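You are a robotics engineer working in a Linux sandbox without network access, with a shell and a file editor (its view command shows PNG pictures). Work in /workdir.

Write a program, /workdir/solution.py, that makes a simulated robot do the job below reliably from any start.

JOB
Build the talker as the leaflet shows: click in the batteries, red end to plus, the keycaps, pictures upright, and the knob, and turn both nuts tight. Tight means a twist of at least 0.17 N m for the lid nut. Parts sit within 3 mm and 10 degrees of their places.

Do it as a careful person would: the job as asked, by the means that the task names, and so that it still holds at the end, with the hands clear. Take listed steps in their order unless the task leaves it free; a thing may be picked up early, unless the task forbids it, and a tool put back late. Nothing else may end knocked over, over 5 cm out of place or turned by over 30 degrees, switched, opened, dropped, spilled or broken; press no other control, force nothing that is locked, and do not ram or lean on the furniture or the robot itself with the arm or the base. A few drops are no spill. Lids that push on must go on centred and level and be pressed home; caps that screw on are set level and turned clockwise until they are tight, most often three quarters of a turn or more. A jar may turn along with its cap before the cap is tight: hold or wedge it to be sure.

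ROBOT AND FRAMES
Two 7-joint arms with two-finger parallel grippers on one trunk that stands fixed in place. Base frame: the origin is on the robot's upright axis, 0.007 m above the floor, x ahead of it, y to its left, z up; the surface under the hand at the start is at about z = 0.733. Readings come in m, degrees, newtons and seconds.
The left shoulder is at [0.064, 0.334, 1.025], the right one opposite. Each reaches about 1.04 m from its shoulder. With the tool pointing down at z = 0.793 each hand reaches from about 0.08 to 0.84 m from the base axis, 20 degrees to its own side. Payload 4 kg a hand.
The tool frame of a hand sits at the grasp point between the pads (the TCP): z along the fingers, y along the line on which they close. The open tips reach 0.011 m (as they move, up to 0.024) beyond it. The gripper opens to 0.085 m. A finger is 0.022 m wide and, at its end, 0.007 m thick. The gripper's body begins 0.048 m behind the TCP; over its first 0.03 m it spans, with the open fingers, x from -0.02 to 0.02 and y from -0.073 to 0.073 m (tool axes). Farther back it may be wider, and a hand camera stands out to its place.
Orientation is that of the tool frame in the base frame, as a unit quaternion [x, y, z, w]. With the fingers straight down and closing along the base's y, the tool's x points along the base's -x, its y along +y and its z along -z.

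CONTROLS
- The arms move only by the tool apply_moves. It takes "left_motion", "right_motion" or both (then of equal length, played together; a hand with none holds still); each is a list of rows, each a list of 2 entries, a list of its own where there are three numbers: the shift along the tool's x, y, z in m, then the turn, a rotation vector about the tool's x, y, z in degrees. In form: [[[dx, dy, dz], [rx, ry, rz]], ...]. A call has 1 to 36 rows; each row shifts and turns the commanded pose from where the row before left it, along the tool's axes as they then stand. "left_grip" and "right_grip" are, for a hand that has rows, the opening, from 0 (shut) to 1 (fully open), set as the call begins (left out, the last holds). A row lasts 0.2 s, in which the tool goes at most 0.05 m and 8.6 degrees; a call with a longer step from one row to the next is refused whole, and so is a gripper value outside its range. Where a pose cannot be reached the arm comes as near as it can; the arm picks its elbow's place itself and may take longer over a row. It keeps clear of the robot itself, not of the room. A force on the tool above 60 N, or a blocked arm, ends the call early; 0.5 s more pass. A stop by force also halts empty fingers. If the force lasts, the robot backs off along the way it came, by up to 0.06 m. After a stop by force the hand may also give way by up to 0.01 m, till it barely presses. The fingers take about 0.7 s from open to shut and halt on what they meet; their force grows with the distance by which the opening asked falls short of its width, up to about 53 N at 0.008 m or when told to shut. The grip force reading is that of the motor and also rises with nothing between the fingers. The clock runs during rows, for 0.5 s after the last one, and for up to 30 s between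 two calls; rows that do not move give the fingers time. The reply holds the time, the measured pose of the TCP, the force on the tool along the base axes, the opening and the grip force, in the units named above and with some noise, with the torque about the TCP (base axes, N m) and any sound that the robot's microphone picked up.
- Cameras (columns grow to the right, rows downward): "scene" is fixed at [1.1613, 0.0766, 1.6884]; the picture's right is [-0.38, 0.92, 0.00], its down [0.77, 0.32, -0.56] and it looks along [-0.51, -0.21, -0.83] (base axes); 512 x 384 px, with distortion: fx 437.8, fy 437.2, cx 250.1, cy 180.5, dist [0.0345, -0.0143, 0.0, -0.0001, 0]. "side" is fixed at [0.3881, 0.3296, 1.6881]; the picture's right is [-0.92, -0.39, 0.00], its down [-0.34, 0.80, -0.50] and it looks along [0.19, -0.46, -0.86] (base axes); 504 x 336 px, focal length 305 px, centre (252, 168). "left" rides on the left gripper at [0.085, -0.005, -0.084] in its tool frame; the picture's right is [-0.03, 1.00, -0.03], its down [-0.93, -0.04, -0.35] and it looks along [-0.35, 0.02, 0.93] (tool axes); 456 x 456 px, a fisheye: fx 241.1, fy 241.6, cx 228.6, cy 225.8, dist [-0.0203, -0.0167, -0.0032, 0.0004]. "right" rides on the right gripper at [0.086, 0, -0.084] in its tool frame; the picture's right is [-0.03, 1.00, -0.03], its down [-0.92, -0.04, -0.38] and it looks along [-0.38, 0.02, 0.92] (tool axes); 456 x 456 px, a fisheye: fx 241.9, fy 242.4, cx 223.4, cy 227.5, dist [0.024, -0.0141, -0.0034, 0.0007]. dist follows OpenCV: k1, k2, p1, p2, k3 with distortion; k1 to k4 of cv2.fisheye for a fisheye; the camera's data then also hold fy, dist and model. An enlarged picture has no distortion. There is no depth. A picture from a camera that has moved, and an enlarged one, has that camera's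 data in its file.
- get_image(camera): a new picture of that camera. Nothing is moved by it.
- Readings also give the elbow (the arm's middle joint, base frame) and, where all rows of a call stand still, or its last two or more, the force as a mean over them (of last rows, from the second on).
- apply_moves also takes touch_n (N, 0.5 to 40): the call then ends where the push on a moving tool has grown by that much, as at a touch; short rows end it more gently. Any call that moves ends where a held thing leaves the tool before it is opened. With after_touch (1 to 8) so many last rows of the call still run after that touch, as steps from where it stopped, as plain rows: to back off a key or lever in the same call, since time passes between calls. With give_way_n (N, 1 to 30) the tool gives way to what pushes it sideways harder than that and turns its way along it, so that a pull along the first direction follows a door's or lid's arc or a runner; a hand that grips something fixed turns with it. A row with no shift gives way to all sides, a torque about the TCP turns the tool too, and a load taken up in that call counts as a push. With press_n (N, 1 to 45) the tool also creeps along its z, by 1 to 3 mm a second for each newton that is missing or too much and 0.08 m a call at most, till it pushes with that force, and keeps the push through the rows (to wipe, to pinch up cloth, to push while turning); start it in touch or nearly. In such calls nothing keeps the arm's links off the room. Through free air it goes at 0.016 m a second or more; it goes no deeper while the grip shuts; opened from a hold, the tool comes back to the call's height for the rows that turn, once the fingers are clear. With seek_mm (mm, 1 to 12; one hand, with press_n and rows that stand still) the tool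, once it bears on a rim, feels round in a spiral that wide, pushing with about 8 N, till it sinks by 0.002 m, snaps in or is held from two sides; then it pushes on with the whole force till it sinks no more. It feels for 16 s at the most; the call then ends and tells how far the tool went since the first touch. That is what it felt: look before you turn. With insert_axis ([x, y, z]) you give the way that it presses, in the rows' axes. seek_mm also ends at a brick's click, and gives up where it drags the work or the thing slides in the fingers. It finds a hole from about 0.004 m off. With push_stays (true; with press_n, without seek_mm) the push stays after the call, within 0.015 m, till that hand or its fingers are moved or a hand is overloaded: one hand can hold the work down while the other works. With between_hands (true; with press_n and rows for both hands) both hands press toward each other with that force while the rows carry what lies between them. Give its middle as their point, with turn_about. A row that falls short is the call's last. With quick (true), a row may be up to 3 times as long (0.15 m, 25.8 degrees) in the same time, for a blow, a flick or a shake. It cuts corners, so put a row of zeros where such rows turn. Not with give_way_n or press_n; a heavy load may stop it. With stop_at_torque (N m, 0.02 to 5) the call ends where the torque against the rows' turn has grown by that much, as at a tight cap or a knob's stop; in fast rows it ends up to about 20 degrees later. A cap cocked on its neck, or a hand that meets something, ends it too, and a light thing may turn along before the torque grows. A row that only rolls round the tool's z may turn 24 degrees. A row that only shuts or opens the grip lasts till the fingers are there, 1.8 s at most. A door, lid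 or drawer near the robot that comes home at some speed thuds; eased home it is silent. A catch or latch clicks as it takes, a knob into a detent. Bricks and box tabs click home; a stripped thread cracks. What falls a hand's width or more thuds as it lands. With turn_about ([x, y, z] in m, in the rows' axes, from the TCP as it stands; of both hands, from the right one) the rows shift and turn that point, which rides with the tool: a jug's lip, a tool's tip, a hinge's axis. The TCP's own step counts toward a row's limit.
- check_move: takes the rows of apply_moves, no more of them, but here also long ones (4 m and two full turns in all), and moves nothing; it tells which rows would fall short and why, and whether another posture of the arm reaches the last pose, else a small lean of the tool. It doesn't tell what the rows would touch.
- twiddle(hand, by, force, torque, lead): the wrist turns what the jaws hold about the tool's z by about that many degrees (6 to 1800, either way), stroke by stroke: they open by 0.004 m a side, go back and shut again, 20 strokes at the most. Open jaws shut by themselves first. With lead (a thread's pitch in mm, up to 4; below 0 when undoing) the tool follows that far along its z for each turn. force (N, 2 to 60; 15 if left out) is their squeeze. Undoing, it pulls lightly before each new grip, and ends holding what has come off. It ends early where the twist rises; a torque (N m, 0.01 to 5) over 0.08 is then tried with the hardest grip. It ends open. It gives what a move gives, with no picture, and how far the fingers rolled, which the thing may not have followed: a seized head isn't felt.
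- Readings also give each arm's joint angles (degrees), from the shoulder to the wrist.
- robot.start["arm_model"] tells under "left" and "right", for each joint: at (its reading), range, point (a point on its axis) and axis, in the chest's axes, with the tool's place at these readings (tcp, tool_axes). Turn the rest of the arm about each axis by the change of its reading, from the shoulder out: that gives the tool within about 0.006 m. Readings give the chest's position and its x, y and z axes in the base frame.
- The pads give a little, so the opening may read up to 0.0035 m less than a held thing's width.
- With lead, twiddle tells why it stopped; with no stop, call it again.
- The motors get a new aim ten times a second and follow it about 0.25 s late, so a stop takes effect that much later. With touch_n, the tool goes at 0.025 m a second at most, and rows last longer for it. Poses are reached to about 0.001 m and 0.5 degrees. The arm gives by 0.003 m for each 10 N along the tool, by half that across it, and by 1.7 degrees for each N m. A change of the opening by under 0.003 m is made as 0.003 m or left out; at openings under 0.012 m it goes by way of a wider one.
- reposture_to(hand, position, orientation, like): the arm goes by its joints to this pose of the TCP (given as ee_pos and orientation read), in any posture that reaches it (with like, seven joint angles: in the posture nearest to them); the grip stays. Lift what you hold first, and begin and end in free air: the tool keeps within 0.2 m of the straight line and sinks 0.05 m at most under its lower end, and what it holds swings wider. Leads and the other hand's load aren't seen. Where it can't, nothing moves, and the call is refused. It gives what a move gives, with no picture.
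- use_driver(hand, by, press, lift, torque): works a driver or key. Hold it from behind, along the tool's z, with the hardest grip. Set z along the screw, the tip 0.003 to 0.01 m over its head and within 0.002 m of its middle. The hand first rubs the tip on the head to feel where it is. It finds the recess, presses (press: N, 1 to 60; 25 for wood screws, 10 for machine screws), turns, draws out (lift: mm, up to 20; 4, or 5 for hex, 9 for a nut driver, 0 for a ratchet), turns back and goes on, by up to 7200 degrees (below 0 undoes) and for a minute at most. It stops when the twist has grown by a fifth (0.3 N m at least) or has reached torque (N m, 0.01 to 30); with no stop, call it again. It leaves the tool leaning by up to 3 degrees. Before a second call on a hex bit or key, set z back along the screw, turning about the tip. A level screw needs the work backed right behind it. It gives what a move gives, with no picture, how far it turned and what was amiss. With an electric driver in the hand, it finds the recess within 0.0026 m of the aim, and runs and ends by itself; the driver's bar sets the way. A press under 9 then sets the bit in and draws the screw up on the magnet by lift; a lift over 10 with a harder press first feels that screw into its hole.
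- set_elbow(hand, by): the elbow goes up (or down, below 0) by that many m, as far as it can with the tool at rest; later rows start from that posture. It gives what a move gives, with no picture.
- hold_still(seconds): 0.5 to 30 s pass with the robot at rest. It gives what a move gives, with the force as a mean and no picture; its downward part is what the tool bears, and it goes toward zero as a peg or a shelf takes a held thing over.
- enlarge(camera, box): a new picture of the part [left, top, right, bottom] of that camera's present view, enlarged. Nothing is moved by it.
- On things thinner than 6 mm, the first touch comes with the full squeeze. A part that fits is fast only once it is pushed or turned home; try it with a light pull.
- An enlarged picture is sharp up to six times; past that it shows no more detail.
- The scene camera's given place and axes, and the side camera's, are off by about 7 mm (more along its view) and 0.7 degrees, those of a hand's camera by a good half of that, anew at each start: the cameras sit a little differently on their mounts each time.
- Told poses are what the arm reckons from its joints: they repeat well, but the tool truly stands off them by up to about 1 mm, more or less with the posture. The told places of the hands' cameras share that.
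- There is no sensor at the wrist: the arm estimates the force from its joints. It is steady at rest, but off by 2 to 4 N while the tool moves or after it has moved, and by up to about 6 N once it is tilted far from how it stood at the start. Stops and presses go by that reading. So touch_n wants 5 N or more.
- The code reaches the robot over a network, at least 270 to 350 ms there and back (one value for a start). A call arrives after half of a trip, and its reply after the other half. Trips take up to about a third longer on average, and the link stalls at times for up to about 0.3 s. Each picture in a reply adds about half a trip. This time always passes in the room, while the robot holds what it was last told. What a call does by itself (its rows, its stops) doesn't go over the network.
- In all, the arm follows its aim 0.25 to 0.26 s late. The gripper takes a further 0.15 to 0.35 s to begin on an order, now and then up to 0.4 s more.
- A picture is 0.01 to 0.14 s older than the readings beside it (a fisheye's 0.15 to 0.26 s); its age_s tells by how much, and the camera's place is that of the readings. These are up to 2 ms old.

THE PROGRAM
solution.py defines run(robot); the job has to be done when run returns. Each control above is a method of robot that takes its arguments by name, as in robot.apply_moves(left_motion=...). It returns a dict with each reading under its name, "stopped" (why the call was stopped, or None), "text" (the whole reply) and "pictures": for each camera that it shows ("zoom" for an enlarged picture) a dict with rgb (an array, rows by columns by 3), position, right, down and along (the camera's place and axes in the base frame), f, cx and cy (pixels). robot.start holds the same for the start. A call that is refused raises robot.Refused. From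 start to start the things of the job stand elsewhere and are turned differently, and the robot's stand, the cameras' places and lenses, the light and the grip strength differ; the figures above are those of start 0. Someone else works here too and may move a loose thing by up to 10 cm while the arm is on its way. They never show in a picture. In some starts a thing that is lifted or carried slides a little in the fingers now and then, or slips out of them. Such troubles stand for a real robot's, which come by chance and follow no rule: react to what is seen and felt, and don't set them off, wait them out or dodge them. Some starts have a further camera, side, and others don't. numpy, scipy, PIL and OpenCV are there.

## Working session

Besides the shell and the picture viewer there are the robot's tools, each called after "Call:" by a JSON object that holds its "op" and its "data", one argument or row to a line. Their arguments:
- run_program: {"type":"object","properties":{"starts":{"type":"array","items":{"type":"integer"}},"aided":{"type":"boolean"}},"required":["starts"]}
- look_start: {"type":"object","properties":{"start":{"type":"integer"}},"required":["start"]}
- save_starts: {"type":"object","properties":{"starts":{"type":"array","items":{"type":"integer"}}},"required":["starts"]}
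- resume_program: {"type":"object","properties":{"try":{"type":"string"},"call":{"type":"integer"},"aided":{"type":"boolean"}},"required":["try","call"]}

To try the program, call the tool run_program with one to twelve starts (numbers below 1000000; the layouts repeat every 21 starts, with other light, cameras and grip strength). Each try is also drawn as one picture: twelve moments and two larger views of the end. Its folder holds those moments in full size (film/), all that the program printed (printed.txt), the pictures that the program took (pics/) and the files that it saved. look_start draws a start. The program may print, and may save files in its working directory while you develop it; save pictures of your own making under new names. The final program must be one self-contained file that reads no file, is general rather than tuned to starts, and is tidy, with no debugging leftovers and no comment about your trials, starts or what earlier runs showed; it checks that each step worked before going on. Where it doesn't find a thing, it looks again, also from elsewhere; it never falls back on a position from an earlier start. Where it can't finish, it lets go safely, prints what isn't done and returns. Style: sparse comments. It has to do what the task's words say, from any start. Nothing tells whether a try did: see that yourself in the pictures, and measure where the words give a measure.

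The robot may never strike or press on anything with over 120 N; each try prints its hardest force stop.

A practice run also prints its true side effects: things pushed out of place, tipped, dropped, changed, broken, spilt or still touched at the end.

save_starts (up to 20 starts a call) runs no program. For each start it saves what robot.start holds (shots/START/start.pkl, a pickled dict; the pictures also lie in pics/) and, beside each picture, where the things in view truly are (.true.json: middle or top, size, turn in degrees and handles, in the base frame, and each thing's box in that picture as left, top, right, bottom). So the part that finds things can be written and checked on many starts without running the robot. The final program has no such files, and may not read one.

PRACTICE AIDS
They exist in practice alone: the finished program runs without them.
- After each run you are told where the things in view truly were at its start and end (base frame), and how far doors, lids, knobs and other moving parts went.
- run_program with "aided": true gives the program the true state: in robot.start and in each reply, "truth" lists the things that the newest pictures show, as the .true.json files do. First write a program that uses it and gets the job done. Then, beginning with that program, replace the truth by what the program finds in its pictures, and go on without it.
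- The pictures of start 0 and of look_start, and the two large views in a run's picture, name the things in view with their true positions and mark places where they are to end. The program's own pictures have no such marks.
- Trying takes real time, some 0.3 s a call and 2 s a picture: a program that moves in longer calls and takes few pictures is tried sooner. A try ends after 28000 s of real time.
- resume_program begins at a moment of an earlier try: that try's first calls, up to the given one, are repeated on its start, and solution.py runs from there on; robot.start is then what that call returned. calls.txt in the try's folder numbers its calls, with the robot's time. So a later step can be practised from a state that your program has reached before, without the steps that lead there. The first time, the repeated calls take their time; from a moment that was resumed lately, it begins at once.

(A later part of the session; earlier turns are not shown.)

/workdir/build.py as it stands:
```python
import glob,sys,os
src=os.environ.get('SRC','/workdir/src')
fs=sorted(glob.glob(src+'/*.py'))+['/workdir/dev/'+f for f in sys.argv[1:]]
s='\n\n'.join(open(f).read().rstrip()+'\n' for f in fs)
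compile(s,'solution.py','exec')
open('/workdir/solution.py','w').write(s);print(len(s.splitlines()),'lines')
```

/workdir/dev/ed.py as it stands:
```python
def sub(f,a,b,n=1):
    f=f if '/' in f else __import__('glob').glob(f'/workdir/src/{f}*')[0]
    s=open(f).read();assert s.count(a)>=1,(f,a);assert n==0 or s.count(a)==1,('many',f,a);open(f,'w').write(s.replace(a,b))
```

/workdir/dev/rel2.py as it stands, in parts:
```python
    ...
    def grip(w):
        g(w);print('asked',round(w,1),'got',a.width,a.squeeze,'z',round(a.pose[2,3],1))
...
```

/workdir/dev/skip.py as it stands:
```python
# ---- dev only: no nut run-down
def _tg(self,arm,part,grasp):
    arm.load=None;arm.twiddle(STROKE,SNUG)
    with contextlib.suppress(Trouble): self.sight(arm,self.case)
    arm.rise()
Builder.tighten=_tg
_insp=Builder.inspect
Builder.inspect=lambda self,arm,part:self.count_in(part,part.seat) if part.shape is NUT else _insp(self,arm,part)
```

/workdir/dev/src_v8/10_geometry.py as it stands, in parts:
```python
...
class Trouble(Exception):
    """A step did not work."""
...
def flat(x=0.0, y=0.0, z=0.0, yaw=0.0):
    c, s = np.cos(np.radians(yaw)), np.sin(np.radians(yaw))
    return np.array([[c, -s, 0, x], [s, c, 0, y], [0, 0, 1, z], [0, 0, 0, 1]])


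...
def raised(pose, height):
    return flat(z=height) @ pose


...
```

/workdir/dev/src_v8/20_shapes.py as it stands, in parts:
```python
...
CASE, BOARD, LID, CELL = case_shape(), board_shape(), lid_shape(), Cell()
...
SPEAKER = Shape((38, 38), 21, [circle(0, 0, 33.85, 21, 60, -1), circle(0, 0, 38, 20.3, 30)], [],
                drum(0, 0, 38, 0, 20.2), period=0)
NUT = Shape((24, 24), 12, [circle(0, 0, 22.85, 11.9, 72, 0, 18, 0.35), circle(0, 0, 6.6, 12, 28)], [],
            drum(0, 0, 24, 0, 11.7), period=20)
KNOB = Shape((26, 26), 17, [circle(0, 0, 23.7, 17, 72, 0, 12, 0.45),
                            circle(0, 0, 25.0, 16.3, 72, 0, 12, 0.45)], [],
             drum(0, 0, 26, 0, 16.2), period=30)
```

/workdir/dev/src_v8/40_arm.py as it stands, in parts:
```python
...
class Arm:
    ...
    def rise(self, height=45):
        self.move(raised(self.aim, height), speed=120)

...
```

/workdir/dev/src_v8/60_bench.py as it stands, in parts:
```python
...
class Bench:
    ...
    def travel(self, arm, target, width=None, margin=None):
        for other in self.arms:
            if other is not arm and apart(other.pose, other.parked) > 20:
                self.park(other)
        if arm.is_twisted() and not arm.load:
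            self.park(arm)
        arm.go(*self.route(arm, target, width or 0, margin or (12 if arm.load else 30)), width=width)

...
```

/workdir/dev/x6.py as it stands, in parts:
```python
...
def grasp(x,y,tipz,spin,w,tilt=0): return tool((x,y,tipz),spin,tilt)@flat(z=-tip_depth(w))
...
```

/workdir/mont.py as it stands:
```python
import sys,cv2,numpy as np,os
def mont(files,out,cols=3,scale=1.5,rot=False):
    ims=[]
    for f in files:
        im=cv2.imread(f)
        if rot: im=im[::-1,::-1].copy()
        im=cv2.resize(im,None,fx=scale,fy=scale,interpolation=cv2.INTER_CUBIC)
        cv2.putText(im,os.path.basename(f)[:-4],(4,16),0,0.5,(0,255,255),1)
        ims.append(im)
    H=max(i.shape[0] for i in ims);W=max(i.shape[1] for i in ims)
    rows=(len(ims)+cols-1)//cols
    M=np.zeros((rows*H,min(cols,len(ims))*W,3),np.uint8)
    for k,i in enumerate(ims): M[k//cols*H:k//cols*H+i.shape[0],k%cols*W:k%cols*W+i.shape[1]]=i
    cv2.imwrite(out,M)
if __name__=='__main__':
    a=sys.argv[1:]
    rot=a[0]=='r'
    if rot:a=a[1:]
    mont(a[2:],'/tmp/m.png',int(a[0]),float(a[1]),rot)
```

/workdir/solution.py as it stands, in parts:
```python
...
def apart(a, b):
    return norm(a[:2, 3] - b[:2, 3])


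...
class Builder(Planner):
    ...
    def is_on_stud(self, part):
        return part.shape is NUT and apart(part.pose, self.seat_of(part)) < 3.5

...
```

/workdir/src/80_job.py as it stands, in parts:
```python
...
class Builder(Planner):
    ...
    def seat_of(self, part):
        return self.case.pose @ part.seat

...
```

```bash
cd /workdir; for s in 0 1 4 5 6 8 9; do echo == $s; grep -A0 "PRINT\|rum\|## take" runs/101_start$s/log.txt | awk '/PRINT/{n=3} n-->0' | cut -c1-170; done; grep -B3 "did not arrive" runs/101_start5/log.txt | cut -c1-200
```

```text
== 0
PRINT Trying again: INJECTED drop at -20 78 -7
--
   rum10 CELL v3 q=0.70 [758.92 -193.24 752.55 yaw 134.34 tilt 6.47] guess [ 755. -199.  740.] truth [ 760. -193.  752.] 134.0 60 18s
PRINT Trying again: INJECTED drop at -43 70 18
--
   rum13 CELL v3 q=0.65 [761.44 -178.70 747.61 yaw -108.02 tilt 3.93] guess [ 755. -176.  740.] truth [ 763. -179.  746.] -108.0 13 21s
PRINT Trying again: INJECTED drop at -28 77 2
--
   rum19 CELL v3 q=0.62 [759.08 -192.11 747.01 yaw -109.73 tilt 2.23] guess [ 757. -191.  740.] truth [ 760. -192.  746.] -110.0 49 19s
PRINT The talker is built.
== 1
PRINT Trying again: INJECTED drop at 13 78 8
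--
   rum12 CELL v3 q=0.63 [672.43 -73.43 761.20 yaw -162.92 tilt 0.68] guess [672. -75. 755.] truth [672. -74. 762.] -163.0 61 28s
PRINT Trying again: INJECTED drop at -2 36 8
--
   rum15 CELL v3 q=0.61 [675.55 -29.87 761.68 yaw -155.69 tilt 4.93] guess [675. -30. 755.] truth [675. -30. 762.] -156.0 63 25s
PRINT Trying again: INJECTED drop at -6 80 2
--
   rum23 CELL v3 q=0.55 [691.12 -70.27 761.88 yaw -164.80 tilt 1.13] guess [691. -70. 755.] truth [690. -68. 762.] -163.0 108 33s
PRINT The talker is built.
== 4
PRINT Trying again: INJECTED drop at -0 77 5
--
   rum16 CELL v3 q=0.65 [726.13 -93.21 757.92 yaw -86.72 tilt 1.64] guess [727. -85. 752.] truth [726. -93. 759.] -87.0 76 19s
PRINT Trying again: INJECTED drop at 4 50 0
--
   rum19 CELL v3 q=0.71 [627.06 -76.83 757.62 yaw -109.07 tilt 4.21] guess [700. -92. 752.] truth [627. -77. 759.] -109.0 85 19s
PRINT Trying again: INJECTED drop at 41 77 7
--
   rum25 CELL v3 q=0.70 [727.76 -120.56 757.91 yaw -87.22 tilt 1.04] guess [ 730. -126.  752.] truth [ 727. -121.  759.] -88.0 34 39s
PRINT The talker is built.
== 5
PRINT Trying again: the left hand did not arrive: None
--
   rum11 CELL v3 q=0.71 [618.77 157.55 743.34 yaw -19.44 tilt 5.51] guess [620. 160. 743.] truth [620. 158. 743.] -19.0 9 20s
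PRINT Trying again: INJECTED drop at 14 42 -5
--
   rum13 CELL v3 q=0.69 [714.51 32.57 748.86 yaw 42.23 tilt 1.28] guess [752.  11. 743.] truth [715.  33. 749.] 43.0 132 23s
PRINT Trying again: the right hand did not arrive: None
--
   rum24 CELL v3 q=0.74 [539.95 -81.12 743.05 yaw -2.64 tilt 5.83] guess [540. -80. 743.] truth [540. -81. 743.] -3.0 9 21s
PRINT The talker is built.
== 6
PRINT Trying again: INJECTED drop at -19 78 -2
--
   rum12 CELL v3 q=0.62 [758.06 -115.71 749.64 yaw -93.75 tilt 0.37] guess [ 758. -120.  745.] truth [ 758. -114.  751.] -94.0 8 18s
PRINT Trying again: INJECTED drop at -55 43 -6
--
   rum15 CELL v3 q=0.80 [660.06 -76.72 750.63 yaw 127.13 tilt 1.65] guess [726. -81. 745.] truth [660. -76. 751.] 127.0 175 18s
PRINT Trying again: INJECTED drop at -27 77 -2
--
   rum21 CELL v3 q=0.63 [756.93 -115.53 750.28 yaw -91.27 tilt 1.45] guess [ 758. -111.  745.] truth [ 757. -114.  751.] -91.0 97 20s
PRINT The talker is built.
== 8
PRINT Trying again: INJECTED drop at 3 75 -4
--
   rum12 CELL v3 q=0.39 [900.49 -60.13 742.00 yaw 67.21 tilt 20.94] guess [759. -47. 739.] truth [906. -57. 740.] 99.0 95 27s
PRINT Trying again: INJECTED drop at 57 55 -17
--
   rum16 CELL v3 q=0.70 [693.74 -65.45 745.62 yaw -168.31 tilt 0.25] guess [720. -91. 739.] truth [694. -66. 746.] -168.0 102 25s
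PRINT Trying again: the right hand did not arrive: None
--
   rum23 CELL v3 q=0.74 [559.21 20.13 738.95 yaw -142.91 tilt 6.94] guess [560.  20. 739.] truth [559.  20. 740.] -143.0 9 33s
PRINT The talker is built.
== 9
PRINT Trying again: INJECTED drop at -37 80 2
--
PRINT Trying again: the right hand did not arrive: None
--
   rum10 CELL v3 q=0.67 [777.93 192.47 759.80 yaw -91.11 tilt 4.21] guess [778. 193. 754.] truth [778. 192. 760.] -92.0 0 27s
PRINT Trying again: INJECTED drop at -14 62 20
--
   rum13 CELL v3 q=0.74 [818.66 246.66 753.15 yaw 17.37 tilt 6.57] guess [761. 170. 754.] truth [819. 246. 754.] 17.0 99 26s
PRINT Trying again: the left hand did not arrive: None
--
   rum21 CELL v3 q=0.77 [558.36 39.26 754.45 yaw -32.68 tilt 3.16] guess [560.  40. 754.] truth [559.  39. 754.] -33.0 9 34s
PRINT The talker is built.
57 159.0 (397) apply l motion=1 grip=0.0 [491.00 -60.30 764.70 yaw -100.47 tilt 15.03] F [0.2, -0.2, 0.2] M [0.03, -0.01, 0.0] w 14.0 84.2 j3,7 -27.6 55.0 0.384 0.221  
58 160.2 (398) apply l motion=1 [490.80 -60.00 784.60 yaw -100.37 tilt 15.02] F [1.7, -0.1, 0.0] M [0.11, 0.17, -0.19] w 14.0 84.6 j3,7 -28.3 54.9 0.377 0.226  
59 164.6 (403) apply l motion=19 [749.50 -14.30 802.50 yaw -85.82 tilt 14.90] F [0.3, -0.1, -0.1] M [-0.11, 0.18, -0.01] w 14.0 85.1 j3,7 -23.9 63.7 0.453 0.187 {'left hand out of reach, approached as
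PRINT Trying again: the left hand did not arrive: None
--
194 413.7 (670) apply r motion=1 grip=0.0 [662.60 -240.00 764.70 yaw 28.24 tilt 14.93] F [0.7, 0.5, 1.8] M [-0.16, 0.09, -0.04] w 13.7 84.4 j3,7 -2.6 15.4 0.447 -0.268  
195 414.7 (670) apply r motion=1 [662.00 -239.60 784.10 yaw 28.25 tilt 15.09] F [2.1, -0.1, -1.3] M [-0.05, 0.4, -0.05] w 13.7 84.6 j3,7 -2.6 15.5 0.443 -0.268  
196 419.3 (675) apply r motion=17 [724.10 -31.10 801.70 yaw -65.95 tilt 14.91] F [0.1, -1.4, 1.4] M [0.1, 0.11, 0.02] w 13.7 84.5 j3,7 5.5 -85.2 0.459 -0.206 {'right hand out of reach, approached as f
PRINT Trying again: the right hand did not arrive: None
```

```bash
cd /workdir/dev; cat > near.py <<'E'
# ---- dev only: drops parts near their seats
MAXTR=16;_seat0=Builder.seat;_G=[];_R=[]
def _st(self,arm,grasp):
    part=arm.load.part
    if not _R: _R.append(np.random.default_rng(int(abs(arm.mount[0,3])*1e4+abs(arm.mount[1,3])*1e6)))
    rng=_R[0];n=len(self.fitted)
    p={CELL:0,SPEAKER:.8,BOARD:.4,LID:.4,NUT:.35,KNOB:.6}.get(part.shape,.2)
    if n not in _G:
        _G.append(n)
        if rng.random()<p:
            off=flat(*rng.uniform(-25,25,2))
            self.travel(arm,off@raised(self.seat_of(part)@grasp.pose,part.entry+22))
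            load,arm.load=arm.load,None
            arm.grip(arm.width+8);arm.rise(10);arm.grip(0);part.pose=arm.pose@arm.held;arm.load=load
            raise Trouble(f'INJECTED drop of {part.name} {(inv(self.case.pose)@off@self.seat_of(part))[:2,3].round()}')
    return _seat0(self,arm,grasp)
Builder.seat=_st
MAXT=2700
E
cd ..; python3 build.py dbg.py wrap.py skip.py near.py
```

```text
1988 lines
```

Call:
{"op": "run_program", "data": {
  "starts": [10,11,12,13,14,15,16],
  "aided": true
}}

```text
start 10: the program ran to its end; ended at 1141 s after 527 calls; force stops 0; side effects: none; picture: runs/102_start10/film.png
truly, at the start (base frame, m): talker case middle [0.724, 0.096, 0.769], turned -77.0 degrees; speaker middle [0.764, -0.145, 0.758], turned -119.0 degrees; switch board middle [0.771, -0.319, 0.757], turned -95.0 degrees; talker lid middle [0.765, 0.442, 0.767], turned 8.0 degrees; battery middle [0.55, 0.123, 0.755], turned -117.0 degrees; battery middle [0.658, -0.185, 0.755], turned 162.0 degrees; more keycap middle [0.471, 0.527, 0.756], turned 44.0 degrees; drink keycap middle [0.867, -0.077, 0.756], turned -52.0 degrees; eat keycap middle [0.583, -0.204, 0.756], turned 66.0 degrees; yes keycap middle [0.6, -0.336, 0.756], turned 14.0 degrees; no keycap middle [0.53, 0.339, 0.756], turned 49.0 degrees; help keycap middle [0.596, 0.26, 0.756], turned -111.0 degrees; lid nut middle [0.54, -0.155, 0.754], turned 117.0 degrees; lid nut middle [0.509, -0.048, 0.754], turned -122.0 degrees; volume knob middle [0.573, 0.001, 0.756], turned -110.0 degrees; battery rest middle [0.598, -0.078, 0.751], turned -87.0 degrees
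truly, at the end (base frame, m): talker case middle [0.686, 0.136, 0.769], turned -78.0 degrees; speaker middle [0.726, 0.225, 0.764], turned -138.0 degrees; switch board middle [0.657, 0.129, 0.769], turned -78.0 degrees; talker lid middle [0.686, 0.137, 0.78], turned -78.0 degrees; battery middle [0.737, 0.174, 0.765], turned -78.0 degrees; battery middle [0.749, 0.12, 0.765], turned -77.0 degrees; more keycap middle [0.67, 0.187, 0.78], turned -78.0 degrees; drink keycap middle [0.681, 0.134, 0.78], turned -78.0 degrees; eat keycap middle [0.693, 0.082, 0.78], turned -77.0 degrees; yes keycap middle [0.621, 0.177, 0.78], turned -77.0 degrees; no keycap middle [0.632, 0.124, 0.78], turned -78.0 degrees; help keycap middle [0.644, 0.071, 0.78], turned -78.0 degrees; lid nut middle [0.64, -0.046, 0.76], turned -92.0 degrees; lid nut middle [0.654, 0.225, 0.79], turned 144.0 degrees; volume knob middle [0.759, 0.07, 0.79], turned -108.0 degrees; battery rest middle [0.598, -0.078, 0.751], turned -87.0 degrees
Trying again: INJECTED drop of speaker [-79.  58.]
Trying again: INJECTED drop of yes keycap [-50. -62.]
Trying again: INJECTED drop of nut [-94. -10.]
Trying again: INJECTED drop of nut [83. -6.]
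Trying again: INJECTED drop of knob [70. 83.]
The talker is built.

start 11: the program ran to its end; ended at 682 s after 297 calls; force stops 0; side effects: none; picture: runs/102_start11/film.png
truly, at the start (base frame, m): talker case middle [0.708, -0.071, 0.763], turned -90.0 degrees; speaker middle [0.84, -0.136, 0.752], turned -94.0 degrees; switch board middle [0.76, -0.471, 0.752], turned -159.0 degrees; talker lid middle [0.867, 0.31, 0.761], turned 71.0 degrees; battery middle [0.632, -0.214, 0.749], turned -173.0 degrees; battery middle [0.696, -0.244, 0.749], turned 15.0 degrees; more keycap middle [0.707, 0.367, 0.75], turned -5.0 degrees; drink keycap middle [0.479, -0.475, 0.75], turned -23.0 degrees; eat keycap middle [0.668, 0.182, 0.75], turned -102.0 degrees; yes keycap middle [0.618, -0.376, 0.75], turned 28.0 degrees; no keycap middle [0.542, -0.112, 0.75], turned -62.0 degrees; help keycap middle [0.538, -0.344, 0.75], turned -91.0 degrees; lid nut middle [0.684, -0.386, 0.748], turned -145.0 degrees; lid nut middle [0.519, -0.406, 0.748], turned 173.0 degrees; volume knob middle [0.749, 0.159, 0.751], turned 97.0 degrees; battery rest middle [0.546, -0.2, 0.746], turned -86.0 degrees
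truly, at the end (base frame, m): talker case middle [0.644, -0.045, 0.763], turned -66.0 degrees; speaker middle [0.666, 0.051, 0.758], turned -34.0 degrees; switch board middle [0.616, -0.056, 0.763], turned -67.0 degrees; talker lid middle [0.644, -0.045, 0.774], turned -66.0 degrees; battery middle [0.686, 0.003, 0.759], turned -66.0 degrees; battery middle [0.708, -0.048, 0.759], turned -67.0 degrees; more keycap middle [0.618, 0.003, 0.774], turned -66.0 degrees; drink keycap middle [0.639, -0.046, 0.774], turned -67.0 degrees; eat keycap middle [0.661, -0.096, 0.774], turned -66.0 degrees; yes keycap middle [0.572, -0.017, 0.774], turned -66.0 degrees; no keycap middle [0.593, -0.066, 0.774], turned -67.0 degrees; help keycap middle [0.615, -0.116, 0.774], turned -67.0 degrees; lid nut middle [0.595, 0.037, 0.785], turned 139.0 degrees; lid nut middle [0.67, -0.135, 0.785], turned 88.0 degrees; volume knob middle [0.729, -0.095, 0.784], turned 84.0 degrees; battery rest middle [0.546, -0.2, 0.746], turned -86.0 degrees
Trying again: the eat keycap is not where it was expected
The talker is built.

start 12: the program ran to its end; ended at 984 s after 422 calls; force stops 0; side effects: none; picture: runs/102_start12/film.png
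truly, at the start (base frame, m): talker case middle [0.691, -0.031, 0.76], turned -100.0 degrees; speaker middle [0.657, -0.293, 0.749], turned -24.0 degrees; switch board middle [0.924, -0.343, 0.748], turned 161.0 degrees; talker lid middle [0.716, 0.286, 0.758], turned -88.0 degrees; battery middle [0.783, -0.195, 0.746], turned 56.0 degrees; battery middle [0.592, -0.402, 0.746], turned 97.0 degrees; more keycap middle [0.511, 0.317, 0.747], turned 84.0 degrees; drink keycap middle [0.522, -0.178, 0.747], turned 12.0 degrees; eat keycap middle [0.561, 0.024, 0.747], turned -94.0 degrees; yes keycap middle [0.563, -0.33, 0.747], turned 152.0 degrees; no keycap middle [0.562, 0.159, 0.747], turned 80.0 degrees; help keycap middle [0.535, -0.053, 0.747], turned -153.0 degrees; lid nut middle [0.722, -0.24, 0.745], turned -115.0 degrees; lid nut middle [0.758, -0.476, 0.745], turned -84.0 degrees; volume knob middle [0.693, 0.432, 0.747], turned 115.0 degrees; battery rest middle [0.617, -0.201, 0.743], turned -71.0 degrees
truly, at the end (base frame, m): talker case middle [0.69, -0.031, 0.76], turned -100.0 degrees; speaker middle [0.76, 0.037, 0.755], turned 88.0 degrees; switch board middle [0.661, -0.027, 0.76], turned -100.0 degrees; talker lid middle [0.69, -0.032, 0.771], turned -100.0 degrees; battery middle [0.742, -0.069, 0.756], turned -100.0 degrees; battery middle [0.752, -0.014, 0.756], turned -100.0 degrees; more keycap middle [0.694, 0.022, 0.771], turned -99.0 degrees; drink keycap middle [0.685, -0.031, 0.771], turned -100.0 degrees; eat keycap middle [0.676, -0.084, 0.771], turned -100.0 degrees; yes keycap middle [0.645, 0.031, 0.771], turned -100.0 degrees; no keycap middle [0.636, -0.023, 0.771], turned -100.0 degrees; help keycap middle [0.627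, -0.076, 0.771], turned -100.0 degrees; lid nut middle [0.663, -0.122, 0.781], turned -54.0 degrees; lid nut middle [0.694, 0.063, 0.781], turned -125.0 degrees; volume knob middle [0.734, -0.12, 0.781], turned 51.0 degrees; battery rest middle [0.617, -0.201, 0.743], turned -71.0 degrees
Trying again: INJECTED drop of speaker [-77.  47.]
Trying again: INJECTED drop of no keycap [ 24. -55.]
Trying again: the fingers met something above the no keycap
The talker is built.

start 13: the program ran to its end; ended at 1256 s after 569 calls; force stops 0; side effects: none; picture: runs/102_start13/film.png
truly, at the start (base frame, m): talker case middle [0.683, -0.251, 0.763], turned -113.0 degrees; speaker middle [0.479, -0.264, 0.752], turned -109.0 degrees; switch board middle [0.637, -0.498, 0.751], turned -92.0 degrees; talker lid middle [0.764, 0.049, 0.76], turned 166.0 degrees; battery middle [0.8, -0.387, 0.748], turned 60.0 degrees; battery middle [0.542, -0.227, 0.748], turned -6.0 degrees; more keycap middle [0.521, -0.515, 0.749], turned -75.0 degrees; drink keycap middle [0.566, -0.021, 0.749], turned -159.0 degrees; eat keycap middle [0.608, 0.235, 0.749], turned -46.0 degrees; yes keycap middle [0.535, -0.587, 0.749], turned -106.0 degrees; no keycap middle [0.519, -0.124, 0.749], turned 38.0 degrees; help keycap middle [0.637, -0.064, 0.749], turned -116.0 degrees; lid nut middle [0.675, -0.687, 0.747], turned 53.0 degrees; lid nut middle [0.404, -0.504, 0.747], turned -139.0 degrees; volume knob middle [0.461, -0.482, 0.75], turned -150.0 degrees; battery rest middle [0.491, -0.346, 0.745], turned 92.0 degrees
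truly, at the end (base frame, m): talker case middle [0.682, -0.252, 0.763], turned -113.0 degrees; speaker middle [0.766, -0.202, 0.758], turned 9.0 degrees; switch board middle [0.654, -0.24, 0.763], turned -113.0 degrees; talker lid middle [0.682, -0.252, 0.774], turned -113.0 degrees; battery middle [0.724, -0.301, 0.758], turned -114.0 degrees; battery middle [0.746, -0.25, 0.758], turned -113.0 degrees; more keycap middle [0.698, -0.2, 0.773], turned -113.0 degrees; drink keycap middle [0.677, -0.25, 0.773], turned -113.0 degrees; eat keycap middle [0.656, -0.3, 0.773], turned -113.0 degrees; yes keycap middle [0.652, -0.181, 0.773], turned -113.0 degrees; no keycap middle [0.631, -0.23, 0.773], turned -113.0 degrees; help keycap middle [0.61, -0.28, 0.773], turned -113.0 degrees; lid nut middle [0.708, -0.161, 0.784], turned 133.0 degrees; lid nut middle [0.634, -0.333, 0.784], turned 121.0 degrees; volume knob middle [0.704, -0.348, 0.784], turned -55.0 degrees; battery rest middle [0.491, -0.346, 0.745], turned 92.0 degrees
Trying again: the battery is not where it was expected
Trying again: INJECTED drop of speaker [-60.  54.]
Trying again: not to be seen: speaker
Trying again: INJECTED drop of lid [14. 21.]
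Trying again: INJECTED drop of knob [66. 35.]
The talker is built.

start 14: the program ran to its end; ended at 1597 s after 659 calls; force stops 0; side effects: none; picture: runs/102_start14/film.png
truly, at the start (base frame, m): talker case middle [0.702, -0.175, 0.756], turned -98.0 degrees; speaker middle [0.562, -0.565, 0.745], turned 107.0 degrees; switch board middle [0.837, -0.492, 0.745], turned -174.0 degrees; talker lid middle [0.719, 0.149, 0.754], turned 170.0 degrees; battery middle [0.459, -0.565, 0.742], turned 145.0 degrees; battery middle [0.529, -0.098, 0.742], turned 23.0 degrees; more keycap middle [0.71, -0.001, 0.743], turned 89.0 degrees; drink keycap middle [0.524, -0.437, 0.743], turned 65.0 degrees; eat keycap middle [0.71, 0.357, 0.743], turned 9.0 degrees; yes keycap middle [0.511, -0.209, 0.743], turned -12.0 degrees; no keycap middle [0.584, -0.028, 0.743], turned 124.0 degrees; help keycap middle [0.711, -0.369, 0.743], turned -13.0 degrees; lid nut middle [0.81, -0.293, 0.741], turned -153.0 degrees; lid nut middle [0.467, -0.507, 0.741], turned 77.0 degrees; volume knob middle [0.6, -0.449, 0.744], turned -39.0 degrees; battery rest middle [0.508, -0.319, 0.739], turned -109.0 degrees
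truly, at the end (base frame, m): talker case middle [0.701, -0.175, 0.756], turned -98.0 degrees; speaker middle [0.77, -0.105, 0.751], turned -4.0 degrees; switch board middle [0.671, -0.17, 0.756], turned -98.0 degrees; talker lid middle [0.701, -0.174, 0.767], turned -98.0 degrees; battery middle [0.755, -0.212, 0.752], turned -98.0 degrees; battery middle [0.763, -0.156, 0.752], turned -98.0 degrees; more keycap middle [0.704, -0.121, 0.767], turned -98.0 degrees; drink keycap middle [0.696, -0.174, 0.767], turned -98.0 degrees; eat keycap middle [0.689, -0.227, 0.767], turned -98.0 degrees; yes keycap middle [0.654, -0.114, 0.767], turned -98.0 degrees; no keycap middle [0.647, -0.167, 0.767], turned -98.0 degrees; help keycap middle [0.639, -0.22, 0.767], turned -98.0 degrees; lid nut middle [0.703, -0.08, 0.778], turned -113.0 degrees; lid nut middle [0.676, -0.266, 0.778], turned -34.0 degrees; volume knob middle [0.747, -0.262, 0.777], turned 142.0 degrees; battery rest middle [0.508, -0.319, 0.739], turned -109.0 degrees
Trying again: INJECTED drop of speaker [-101.   40.]
Trying again: the speaker is not where it was expected
Trying again: INJECTED drop of board [ 22. -50.]
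Trying again: the board slipped out of the fingers
Trying again: the drink keycap slipped out of the fingers
Trying again: INJECTED drop of lid [-3. 25.]
Trying again: INJECTED drop of knob [68. 62.]
The talker is built.

start 15: the program ran to its end; ended at 1097 s after 500 calls; force stops 0; side effects: none; picture: runs/102_start15/film.png
truly, at the start (base frame, m): talker case middle [0.626, 0.175, 0.761], turned 171.0 degrees; speaker middle [0.529, 0.349, 0.75], turned 91.0 degrees; switch board middle [0.772, -0.06, 0.749], turned -58.0 degrees; talker lid middle [0.684, 0.446, 0.759], turned -81.0 degrees; battery middle [0.667, -0.319, 0.747], turned -32.0 degrees; battery middle [0.808, 0.134, 0.747], turned -36.0 degrees; more keycap middle [0.446, 0.472, 0.748], turned 168.0 degrees; drink keycap middle [0.752, -0.23, 0.748], turned 12.0 degrees; eat keycap middle [0.823, -0.345, 0.748], turned -154.0 degrees; yes keycap middle [0.58, -0.214, 0.748], turned 116.0 degrees; no keycap middle [0.513, 0.672, 0.748], turned 121.0 degrees; help keycap middle [0.644, -0.139, 0.748], turned 4.0 degrees; lid nut middle [0.573, -0.153, 0.746], turned 133.0 degrees; lid nut middle [0.828, -0.183, 0.746], turned -101.0 degrees; volume knob middle [0.552, 0.423, 0.748], turned -90.0 degrees; battery rest middle [0.577, 0.01, 0.744], turned -60.0 degrees
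truly, at the end (base frame, m): talker case middle [0.626, 0.175, 0.761], turned 170.0 degrees; speaker middle [0.694, 0.105, 0.756], turned 82.0 degrees; switch board middle [0.631, 0.204, 0.761], turned 170.0 degrees; talker lid middle [0.626, 0.174, 0.772], turned 170.0 degrees; battery middle [0.643, 0.113, 0.757], turned 170.0 degrees; battery middle [0.587, 0.123, 0.757], turned 171.0 degrees; more keycap middle [0.68, 0.17, 0.772], turned 170.0 degrees; drink keycap middle [0.626, 0.18, 0.772], turned 170.0 degrees; eat keycap middle [0.573, 0.189, 0.772], turned 170.0 degrees; yes keycap middle [0.688, 0.219, 0.772], turned 170.0 degrees; no keycap middle [0.635, 0.229, 0.772], turned 171.0 degrees; help keycap middle [0.582, 0.239, 0.772], turned 170.0 degrees; lid nut middle [0.72, 0.171, 0.782], turned 154.0 degrees; lid nut middle [0.535, 0.203, 0.782], turned -95.0 degrees; volume knob middle [0.537, 0.131, 0.782], turned -99.0 degrees; battery rest middle [0.577, 0.01, 0.744], turned -60.0 degrees
Trying again: INJECTED drop of speaker [-63.  67.]
Trying again: the board is not where it was expected
Trying again: INJECTED drop of lid [-14.  20.]
Trying again: INJECTED drop of knob [97. 52.]
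The talker is built.

start 16: the program ran to its end; ended at 2029 s after 987 calls; force stops 0; side effects: talker nut on the floor; picture: runs/102_start16/film.png
truly, at the start (base frame, m): talker case middle [0.678, -0.185, 0.754], turned -85.0 degrees; speaker middle [0.559, -0.564, 0.743], turned -71.0 degrees; switch board middle [0.853, -0.517, 0.742], turned -41.0 degrees; talker lid middle [0.776, 0.065, 0.752], turned -118.0 degrees; battery middle [0.543, -0.151, 0.74], turned 28.0 degrees; battery middle [0.528, -0.225, 0.74], turned -11.0 degrees; more keycap middle [0.703, -0.355, 0.741], turned -7.0 degrees; drink keycap middle [0.814, -0.203, 0.741], turned -55.0 degrees; eat keycap middle [0.661, -0.475, 0.741], turned 174.0 degrees; yes keycap middle [0.555, 0.284, 0.741], turned -94.0 degrees; no keycap middle [0.572, -0.024, 0.741], turned -90.0 degrees; help keycap middle [0.739, -0.445, 0.741], turned 75.0 degrees; lid nut middle [0.773, -0.321, 0.739], turned 25.0 degrees; lid nut middle [0.621, 0.086, 0.739], turned -6.0 degrees; volume knob middle [0.593, 0.197, 0.741], turned -119.0 degrees; battery rest middle [0.54, -0.312, 0.737], turned -48.0 degrees
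truly, at the end (base frame, m): talker case middle [0.675, -0.186, 0.754], turned -85.0 degrees; speaker middle [0.727, -0.102, 0.749], turned 97.0 degrees; switch board middle [0.646, -0.189, 0.754], turned -85.0 degrees; talker lid middle [0.676, -0.185, 0.765], turned -85.0 degrees; battery middle [0.735, -0.21, 0.75], turned -85.0 degrees; battery middle [0.731, -0.154, 0.75], turned -85.0 degrees; more keycap middle [0.666, -0.133, 0.765], turned -85.0 degrees; drink keycap middle [0.671, -0.186, 0.765], turned -85.0 degrees; eat keycap middle [0.675, -0.24, 0.765], turned -85.0 degrees; yes keycap middle [0.616, -0.137, 0.765], turned -85.0 degrees; no keycap middle [0.621, -0.191, 0.765], turned -85.0 degrees; help keycap middle [0.625, -0.245, 0.765], turned -85.0 degrees; lid nut middle [0.655, -0.093, 0.776], turned -111.0 degrees; volume knob middle [0.593, 0.197, 0.741], turned -119.0 degrees; battery rest middle [0.54, -0.312, 0.737], turned -48.0 degrees
Trying again: the fingers met something above the battery
Trying again: INJECTED drop of speaker [-96.  52.]
Trying again: INJECTED drop of lid [-17. -14.]
Trying again: INJECTED drop of nut [-84.   3.]
Trying again: INJECTED drop of nut [ 76. -14.]
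Trying again: not to be seen: nut
Trying again: the nut has toppled over
Trying again: not to be seen: nut
Trying again: the nut has toppled over
Trying again: not to be seen: nut
Trying again: the nut has toppled over
d(arm.scan())
                 ~~~~~~~~^^
  File "solution.py", line 1918, in scan
    v=_scan(self);_S[0]+=1
  File "solution.py", line 996, in scan
    part = self.enlarge([*spots.min((0, 1)) - 2, *spots.max((0, 1)) + 3])
  File "solution.py", line 985, in enlarge
    return self.robot.enlarge(camera=self.side, box=box)['pictures']['zoom']
           ~~~~~~~~~~~~~~~~~~^^^^^^^^^^^^^^^^^^^^^^^^^^^
  File "solution.py", line 1903, in f
    if time.time()-_T0>MAXT: raise RuntimeError('dev time abort')
                             ^^^^^^^^^^^^^^^^^^^^^^^^^^^^^^^^^^^^
RuntimeError: dev time abort
```

```bash
cd /workdir; awk '/INJECTED drop of nut \[83/{f=1} f' runs/102_start10/log.txt | grep "PRINT\|rum\|##\|twid\|NUT" | cut -c1-190 | head -50; echo; awk '/INJECTED drop of nut \[ 76/{f=1} f' runs/102_start16/log.txt | grep "PRINT\|rum\|##\|twid\|heard" | cut -c1-190 | head -30; echo; grep -B9 -m1 "met something above the battery" runs/102_start16/log.txt | cut -c1-200
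```

```text
PRINT Trying again: INJECTED drop of nut [83. -6.]
## clear_hands call 411
## examine nut call 414
   rum188 NUT v3 q=0.72 [697.39 41.27 785.68 yaw -53.69 tilt 28.25] guess [697.  53. 747.] truth [700.  41. 791.] 90.0 27 6s
   rum189 T90_1 v3 q=0.67 [678.83 165.83 775.39 yaw 102.54 tilt 43.23] guess [697.  53. 747.] truth [700.  41. 791.] 90.0 27 22s
## survey  call 420
#### advance nut call 450
## straddle left nut spin0 tilt0 w24 call 450
454 1001.2 (1476) twidd l by=50 lead=1.0 torque=0.06 force=15 [693.50 42.60 807.00 yaw -53.75 tilt 0.32] F [-1.1, 0.6, -0.9] M [-0.18, -0.19, 0.12] w 12.8 0.0 j3,7 -2.6 28.7 0.42 0.179 {'sto
#### advance knob call 456
## take left knob spin60 tilt15 w25.5 call 456
PRINT Trying again: INJECTED drop of knob [70. 83.]
## clear_hands call 465
## examine knob call 468
   rum193 KNOB v3 q=0.72 [780.86 86.51 779.75 yaw -77.30 tilt 1.49] guess [782.  85. 747.] truth [781.  86. 789.] -108.0 0 7s
   rum194 T180_1 v3 q=0.26 [774.78 98.33 765.96 yaw -84.79 tilt 8.34] guess [782.  85. 747.] truth [781.  86. 789.] -108.0 0 6s
   rum195 T90_1 v3 q=0.60 [908.60 142.81 761.28 yaw 91.19 tilt 26.14] guess [782.  85. 747.] truth [781.  86. 789.] -108.0 0 20s
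## survey  call 474
## shift knob  call 504
## take left knob spin60 tilt15 w25.5 call 504
## set_down left  spin30 tilt15 w25.5  call 508
#### advance knob call 513
## take left knob spin30 tilt15 w25.5 call 513
## seat left spin60 tilt15 w25.5 call 518
## click_in left knob call 522
PRINT The talker is built.

PRINT Trying again: INJECTED drop of nut [ 76. -14.]
## clear_hands call 510
## examine nut call 513
   rum84 NUT v3 q=0.36 [610.84 -195.18 760.22 yaw 89.49 tilt 5.05] guess [ 667. -263.  733.] truth [655. -93. 776.] -111.0 0 5s
   rum85 T90_1 v3 q=0.42 [651.31 -245.02 760.05 yaw -175.21 tilt 1.34] guess [ 667. -263.  733.] truth [655. -93. 776.] -111.0 0 18s
## survey  call 519
PRINT Trying again: not to be seen: nut
## clear_hands call 608
## examine nut call 608
   rum203 NUT v3 q=0.29 [607.42 -194.60 756.06 yaw -91.74 tilt 1.41] guess [ 676. -185.  733.] truth [655. -93. 776.] -111.0 0 6s
   rum204 T90_1 v3 q=0.42 [621.32 -163.52 751.62 yaw -84.61 tilt 4.16] guess [ 676. -185.  733.] truth [655. -93. 776.] -111.0 0 20s
## survey  call 615
## examine nut call 644
   rum322 NUT v3 q=0.27 [616.28 -239.10 760.61 yaw -133.96 tilt 18.27] guess [ 577. -307.  733.] truth [655. -93. 776.] -111.0 0 5s
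   rum323 T90_1 v3 q=0.42 [537.43 -326.06 753.86 yaw -138.55 tilt 18.45] guess [ 577. -307.  733.] truth [655. -93. 776.] -111.0 0 19s
PRINT Trying again: the nut has toppled over
## clear_hands call 651
## examine nut call 651
   rum441 NUT v3 q=0.24 [616.32 -245.52 760.44 yaw -152.89 tilt 15.52] guess [ 577. -307.  733.] truth [655. -93. 776.] -111.0 0 5s
   rum442 T90_1 v3 q=0.49 [534.29 -334.12 735.46 yaw -138.06 tilt 27.38] guess [ 577. -307.  733.] truth [655. -93. 776.] -111.0 0 18s
## survey  call 657
PRINT Trying again: not to be seen: nut
## clear_hands call 746
## examine nut call 746
   rum560 NUT v3 q=0.28 [609.06 -194.95 757.44 yaw -94.37 tilt 4.07] guess [ 676. -185.  733.] truth [655. -93. 776.] -111.0 0 4s
   rum561 T90_1 v3 q=0.39 [621.17 -163.38 750.40 yaw -85.89 tilt 3.15] guess [ 676. -185.  733.] truth [655. -93. 776.] -111.0 0 14s
## survey  call 753
## examine nut call 782
   rum679 NUT v3 q=0.25 [616.78 -245.72 760.72 yaw 38.50 tilt 16.64] guess [ 558. -306.  733.] truth [655. -93. 776.] -111.0 0 4s
   rum680 T90_1 v3 q=0.52 [515.11 -312.12 734.85 yaw 41.99 tilt 23.97] guess [ 558. -306.  733.] truth [655. -93. 776.] -111.0 0 14s

   hunt CELL q=0.72 [528.85 -225.44 740.35 yaw -11.31 tilt 0.00]
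   hunt CELL q=0.52 [528.43 -219.94 739.92 yaw -11.07 tilt 0.00]
#### advance battery call 83
## shift battery  call 83
## take right battery spin90 tilt-8 w49.7 call 83
84 182.4 (381) apply l motion=11 [339.70 270.30 960.10 yaw 0.34 tilt 0.16] F [0.5, 0.5, 1.7] M [-0.08, 0.03, 0.01] w 0.0 43.1 j3,7 -2.7 -12.4 0.086 0.331  
85 185.9 (383) apply r motion=13 grip=0.726 [529.40 -224.30 802.20 yaw 78.76 tilt 8.05] F [0.0, -0.9, -0.2] M [0.12, 0.07, 0.17] w 61.6 0.1 j3,7 -14.0 44.6 0.345 -0.293  
   fit9 CELL q=0.86 [528.57 -223.64 740.67 yaw -11.44 tilt 0.00] d [-0.62  1.71  0.71 -0.   -0.   -0.13]
87 189.4 (388) apply r touch_n=8 motion=2 [530.20 -222.10 763.80 yaw 78.75 tilt 7.72] F [-0.3, 0.5, 1.3] M [0.01, -0.2, 0.09] w 61.6 0.7 j3,7 -12.7 42.8 0.364 -0.286 {'stopped': "stopped in row 2 (rig
PRINT Trying again: the fingers met something above the battery
```

```bash
cd /workdir; grep -m1 -A22 "met something above the battery" runs/102_start16/log.txt | cut -c1-220; grep -m1 "^87 " runs/102_start16/log.txt; ls runs/102_start16/fit009* runs/102_start16/rum010*; python3 mont.py 2 0.7 runs/102_start16/fit009_CELL.jpg; python3 - <<'E'
import cv2,glob,numpy as np
a=cv2.imread('/workdir/runs/102_start16/fit009_CELL.jpg');b=cv2.imread(glob.glob('/workdir/runs/102_start16/rum010*')[0])
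h=380;r=lambda i:cv2.resize(i,(int(i.shape[1]*h/i.shape[0]),h))
cv2.imwrite('/tmp/m.png',np.hstack([r(a),r(b)]))
E
```

```text
PRINT Trying again: the fingers met something above the battery
## clear_hands call 87
88 190.8 (389) apply r motion=1 grip=0.784 [529.10 -222.70 763.40 yaw 78.62 tilt 7.92] F [0.1, 0.8, -0.1] M [-0.03, 0.05, 0.12] w 66.4 0.0 j3,7 -12.8 43.0 0.365 -0.286  
89 192.2 (390) apply r motion=3 [529.50 -222.40 808.70 yaw 78.62 tilt 7.92] F [0.2, -1.5, -2.1] M [0.14, 0.02, 0.0] w 66.4 0.0 j3,7 -14.4 44.9 0.343 -0.294  
## examine battery call 89
90 195.4 (393) apply r motion=10 grip=1.0 [550.00 -228.60 926.00 yaw 19.81 tilt 0.26] F [-0.6, 1.6, -0.4] M [-0.32, -0.11, 0.06] w 85.1 0.1 j3,7 -4.7 5.9 0.282 -0.302  
92 200.4 (396) apply r motion=18 grip=1.0 [513.70 -239.90 925.80 yaw -99.98 tilt 0.16] F [0.4, 1.4, -0.4] M [-0.08, 0.02, 0.14] w 85.1 0.1 j3,7 25.2 -98.5 0.242 -0.24  
94 208.2 (402) apply r motion=32 grip=1.0 [522.30 -201.70 925.10 yaw 140.01 tilt 0.36] F [0.1, 0.0, -1.1] M [-0.06, -0.02, 0.15] w 85.1 0.0 j3,7 -35.0 106.1 0.292 -0.362  
   rum10 CELL v3 q=0.80 [556.89 -239.25 739.46 yaw -11.13 tilt 4.62] guess [ 529. -224.  740.] truth [ 557. -240.  740.] -11.0 27 20s
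## survey  call 95
96 231.3 (434) apply r motion=20 grip=0.0 [509.90 -299.50 1169.50 yaw -0.14 tilt 21.90] F [-0.3, 1.3, -1.1] M [-0.08, -0.01, 0.07] w 0.0 40.2 j3,7 -13.5 -6.3 0.083 -0.339  
scan 5 (443)
110 240.9 (445) apply r motion=10 [339.40 -270.50 960.60 yaw -0.23 tilt 0.32] F [1.3, -0.1, -1.1] M [0.11, 0.08, 0.09] w 0.0 40.2 j3,7 -16.5 -13.8 0.088 -0.337  
111 244.1 (447) apply l motion=12 grip=0.0 [510.50 209.80 1170.20 yaw -0.14 tilt 21.79] F [-0.8, 0.8, -0.4] M [-0.13, -0.38, -0.08] w 0.0 43.1 j3,7 -5.7 -21.2 0.103 0.324  
scan 6 (456)
#### advance battery call 124
## take right battery spin0 tilt-15 w14.1 call 124
125 256.1 (463) apply l motion=11 [339.90 269.70 959.50 yaw 0.34 tilt 0.11] F [1.9, 0.3, 0.7] M [-0.03, 0.25, -0.01] w 0.0 43.5 j3,7 -3.2 -12.4 0.086 0.331  
126 259.2 (465) apply r motion=11 grip=0.307 [560.70 -239.90 805.90 yaw -11.11 tilt 15.12] F [0.5, 1.3, -1.4] M [-0.22, 0.05, 0.24] w 25.9 0.1 j3,7 -12.1 -23.0 0.392 -0.33  
   fit11 CELL q=0.90 [556.80 -239.14 738.87 yaw -11.07 tilt 0.00] d [-0.1   0.09 -1.1   0.   -0.    0.06]
128 262.4 (468) apply r touch_n=8 motion=2 [559.10 -239.80 761.20 yaw -11.12 tilt 15.11] F [0.9, 0.0, -0.3] M [0.04, 0.15, 0.09] w 25.9 0.0 j3,7 -11.4 -22.8 0.408 -0.327  
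129 264.0 (469) apply r motion=1 grip=0.0 [560.00 -239.20 762.10 yaw -11.11 tilt 15.01] F [0.5, 0.3, -0.3] M [-0.12, 0.09, 0.04] w 13.6 53.9 j3,7 -11.4 -22.8 0.408 -0.327  
130 265.1 (470) apply r motion=1 [560.20 -239.20 782.00 yaw -11.11 tilt 15.01] F [0.3, 0.5, -0.7] M [-0.03, 0.02, 0.03] w 13.6 54.1 j3,7 -11.6 -22.8 0.4 -0.328  
87 189.4 (388) apply r touch_n=8 motion=2 [530.20 -222.10 763.80 yaw 78.75 tilt 7.72] F [-0.3, 0.5, 1.3] M [0.01, -0.2, 0.09] w 61.6 0.7 j3,7 -12.7 42.8 0.364 -0.286 {'stopped': "stopped in row 2 (right hand): the force on the tool changed by as much as was asked; the commanded pose now lies on the row's line, as far along as the tool got", 'stopped in row 2 (right hand)': "the force on the tool changed by as much as was asked; the commanded pose now lies on the row's line, as far along as the tool got"} 
runs/102_start16/fit009_CELL.jpg
runs/102_start16/rum010_CELL.jpg
```

View /tmp/m.png

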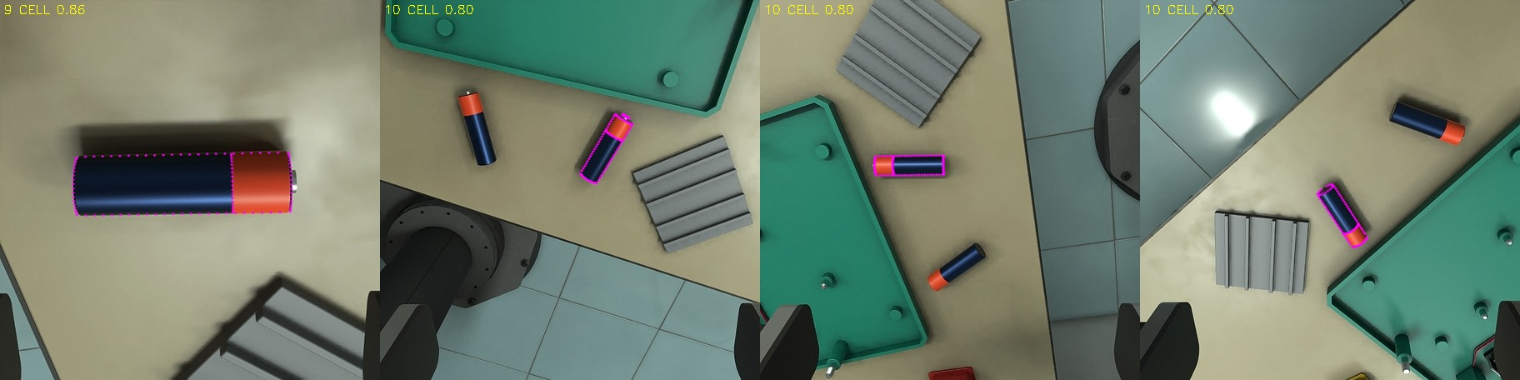

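```bash
cd /workdir/dev; python3 - <<'E'
from ed import sub
sub('80',"return part.shape is NUT and apart(part.pose, self.seat_of(part)) < 3.5","return part.shape is NUT and apart(part.pose @ flat(z=NUT.face), self.seat_of(part)) < 3.5")
E
cd ..; python3 build.py; cp -r src dev/src_v9; diff -r dev/src_v8 src; awk 'length>118' solution.py; python3 -m pyflakes solution.py 2>&1 | head
```

```text
1829 lines
diff -r dev/src_v8/50_parts.py src/50_parts.py
9c9
< Grasp = namedtuple('Grasp', 'pose width spin tilt')
---
> Grasp = namedtuple('Grasp', 'pose width spin tilt cost')
12c12
< def grasps(tip, width, spins, spots=((0, 0),)):
---
> def grasps(tip, width, spins, spots=((0, 0),), cost=0):
18c18
<         found.append(Grasp(pose, width, spin, tilt))
---
>         found.append(Grasp(pose, width, spin, tilt, cost + abs(tilt) + 40 * (width > 45)))
51a52
>         self.misses = []
80a82
>     cell += grasps(0.8, 49.7, (90, 270), [(0, 0), (0, 7), (0, -7)], cost=50)  # for one that lies in a groove
diff -r dev/src_v8/70_plan.py src/70_plan.py
26c26
<         return self.strains(hands) + [abs(grasp.tilt) + 40 * (grasp.width > 45) for grasp in part.grasps]
---
>         return self.strains(hands) + [grasp.cost for grasp in part.grasps]
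57a58,62
>     def fresh_holds(self, part):
>         """The holds of a part where it lies, dearer along the lines on which the fingers closed in vain."""
>         lines = np.array([(part.pose @ grasp.pose)[:3, 1] for grasp in part.grasps])
>         return self.holds(part, part.pose) + sum(EASY * (abs(lines @ miss) > 0.9) for miss in part.misses)
> 
121c126
<         holds = self.holds(part, part.pose)[..., None]
---
>         holds = self.fresh_holds(part)[..., None]
diff -r dev/src_v8/80_job.py src/80_job.py
29c29,31
<         if not fallen:
---
>         if fallen:
>             part.misses.append(arm.pose[:3, 1])
>         else:
35c37,38
<         if not max(grasp.width - 4, 1) < arm.width < grasp.width + (8 if fallen else 3):
---
>         excess = 8 if part.toppled else grasp.width / 6 if fallen else 3
>         if not max(grasp.width - 4, 1) < arm.width < grasp.width + excess:
63c66
<         part.pose = place
---
>         part.pose, part.misses = place, []
67c70
<         picks = self.holds(part, part.pose)
---
>         picks = self.fresh_holds(part)
207c210
<         return part.shape is NUT and apart(part.pose, self.seat_of(part)) < 3.5
---
>         return part.shape is NUT and apart(part.pose @ flat(z=NUT.face), self.seat_of(part)) < 3.5
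295a299,300
>             elif shape is CELL:  # its roll does not show
>                 part.pose = pose @ turned(x=-bearing(pose[2, [2, 1]]))
305a311
>         part.misses = []
python3.13: No module named pyflakes
```

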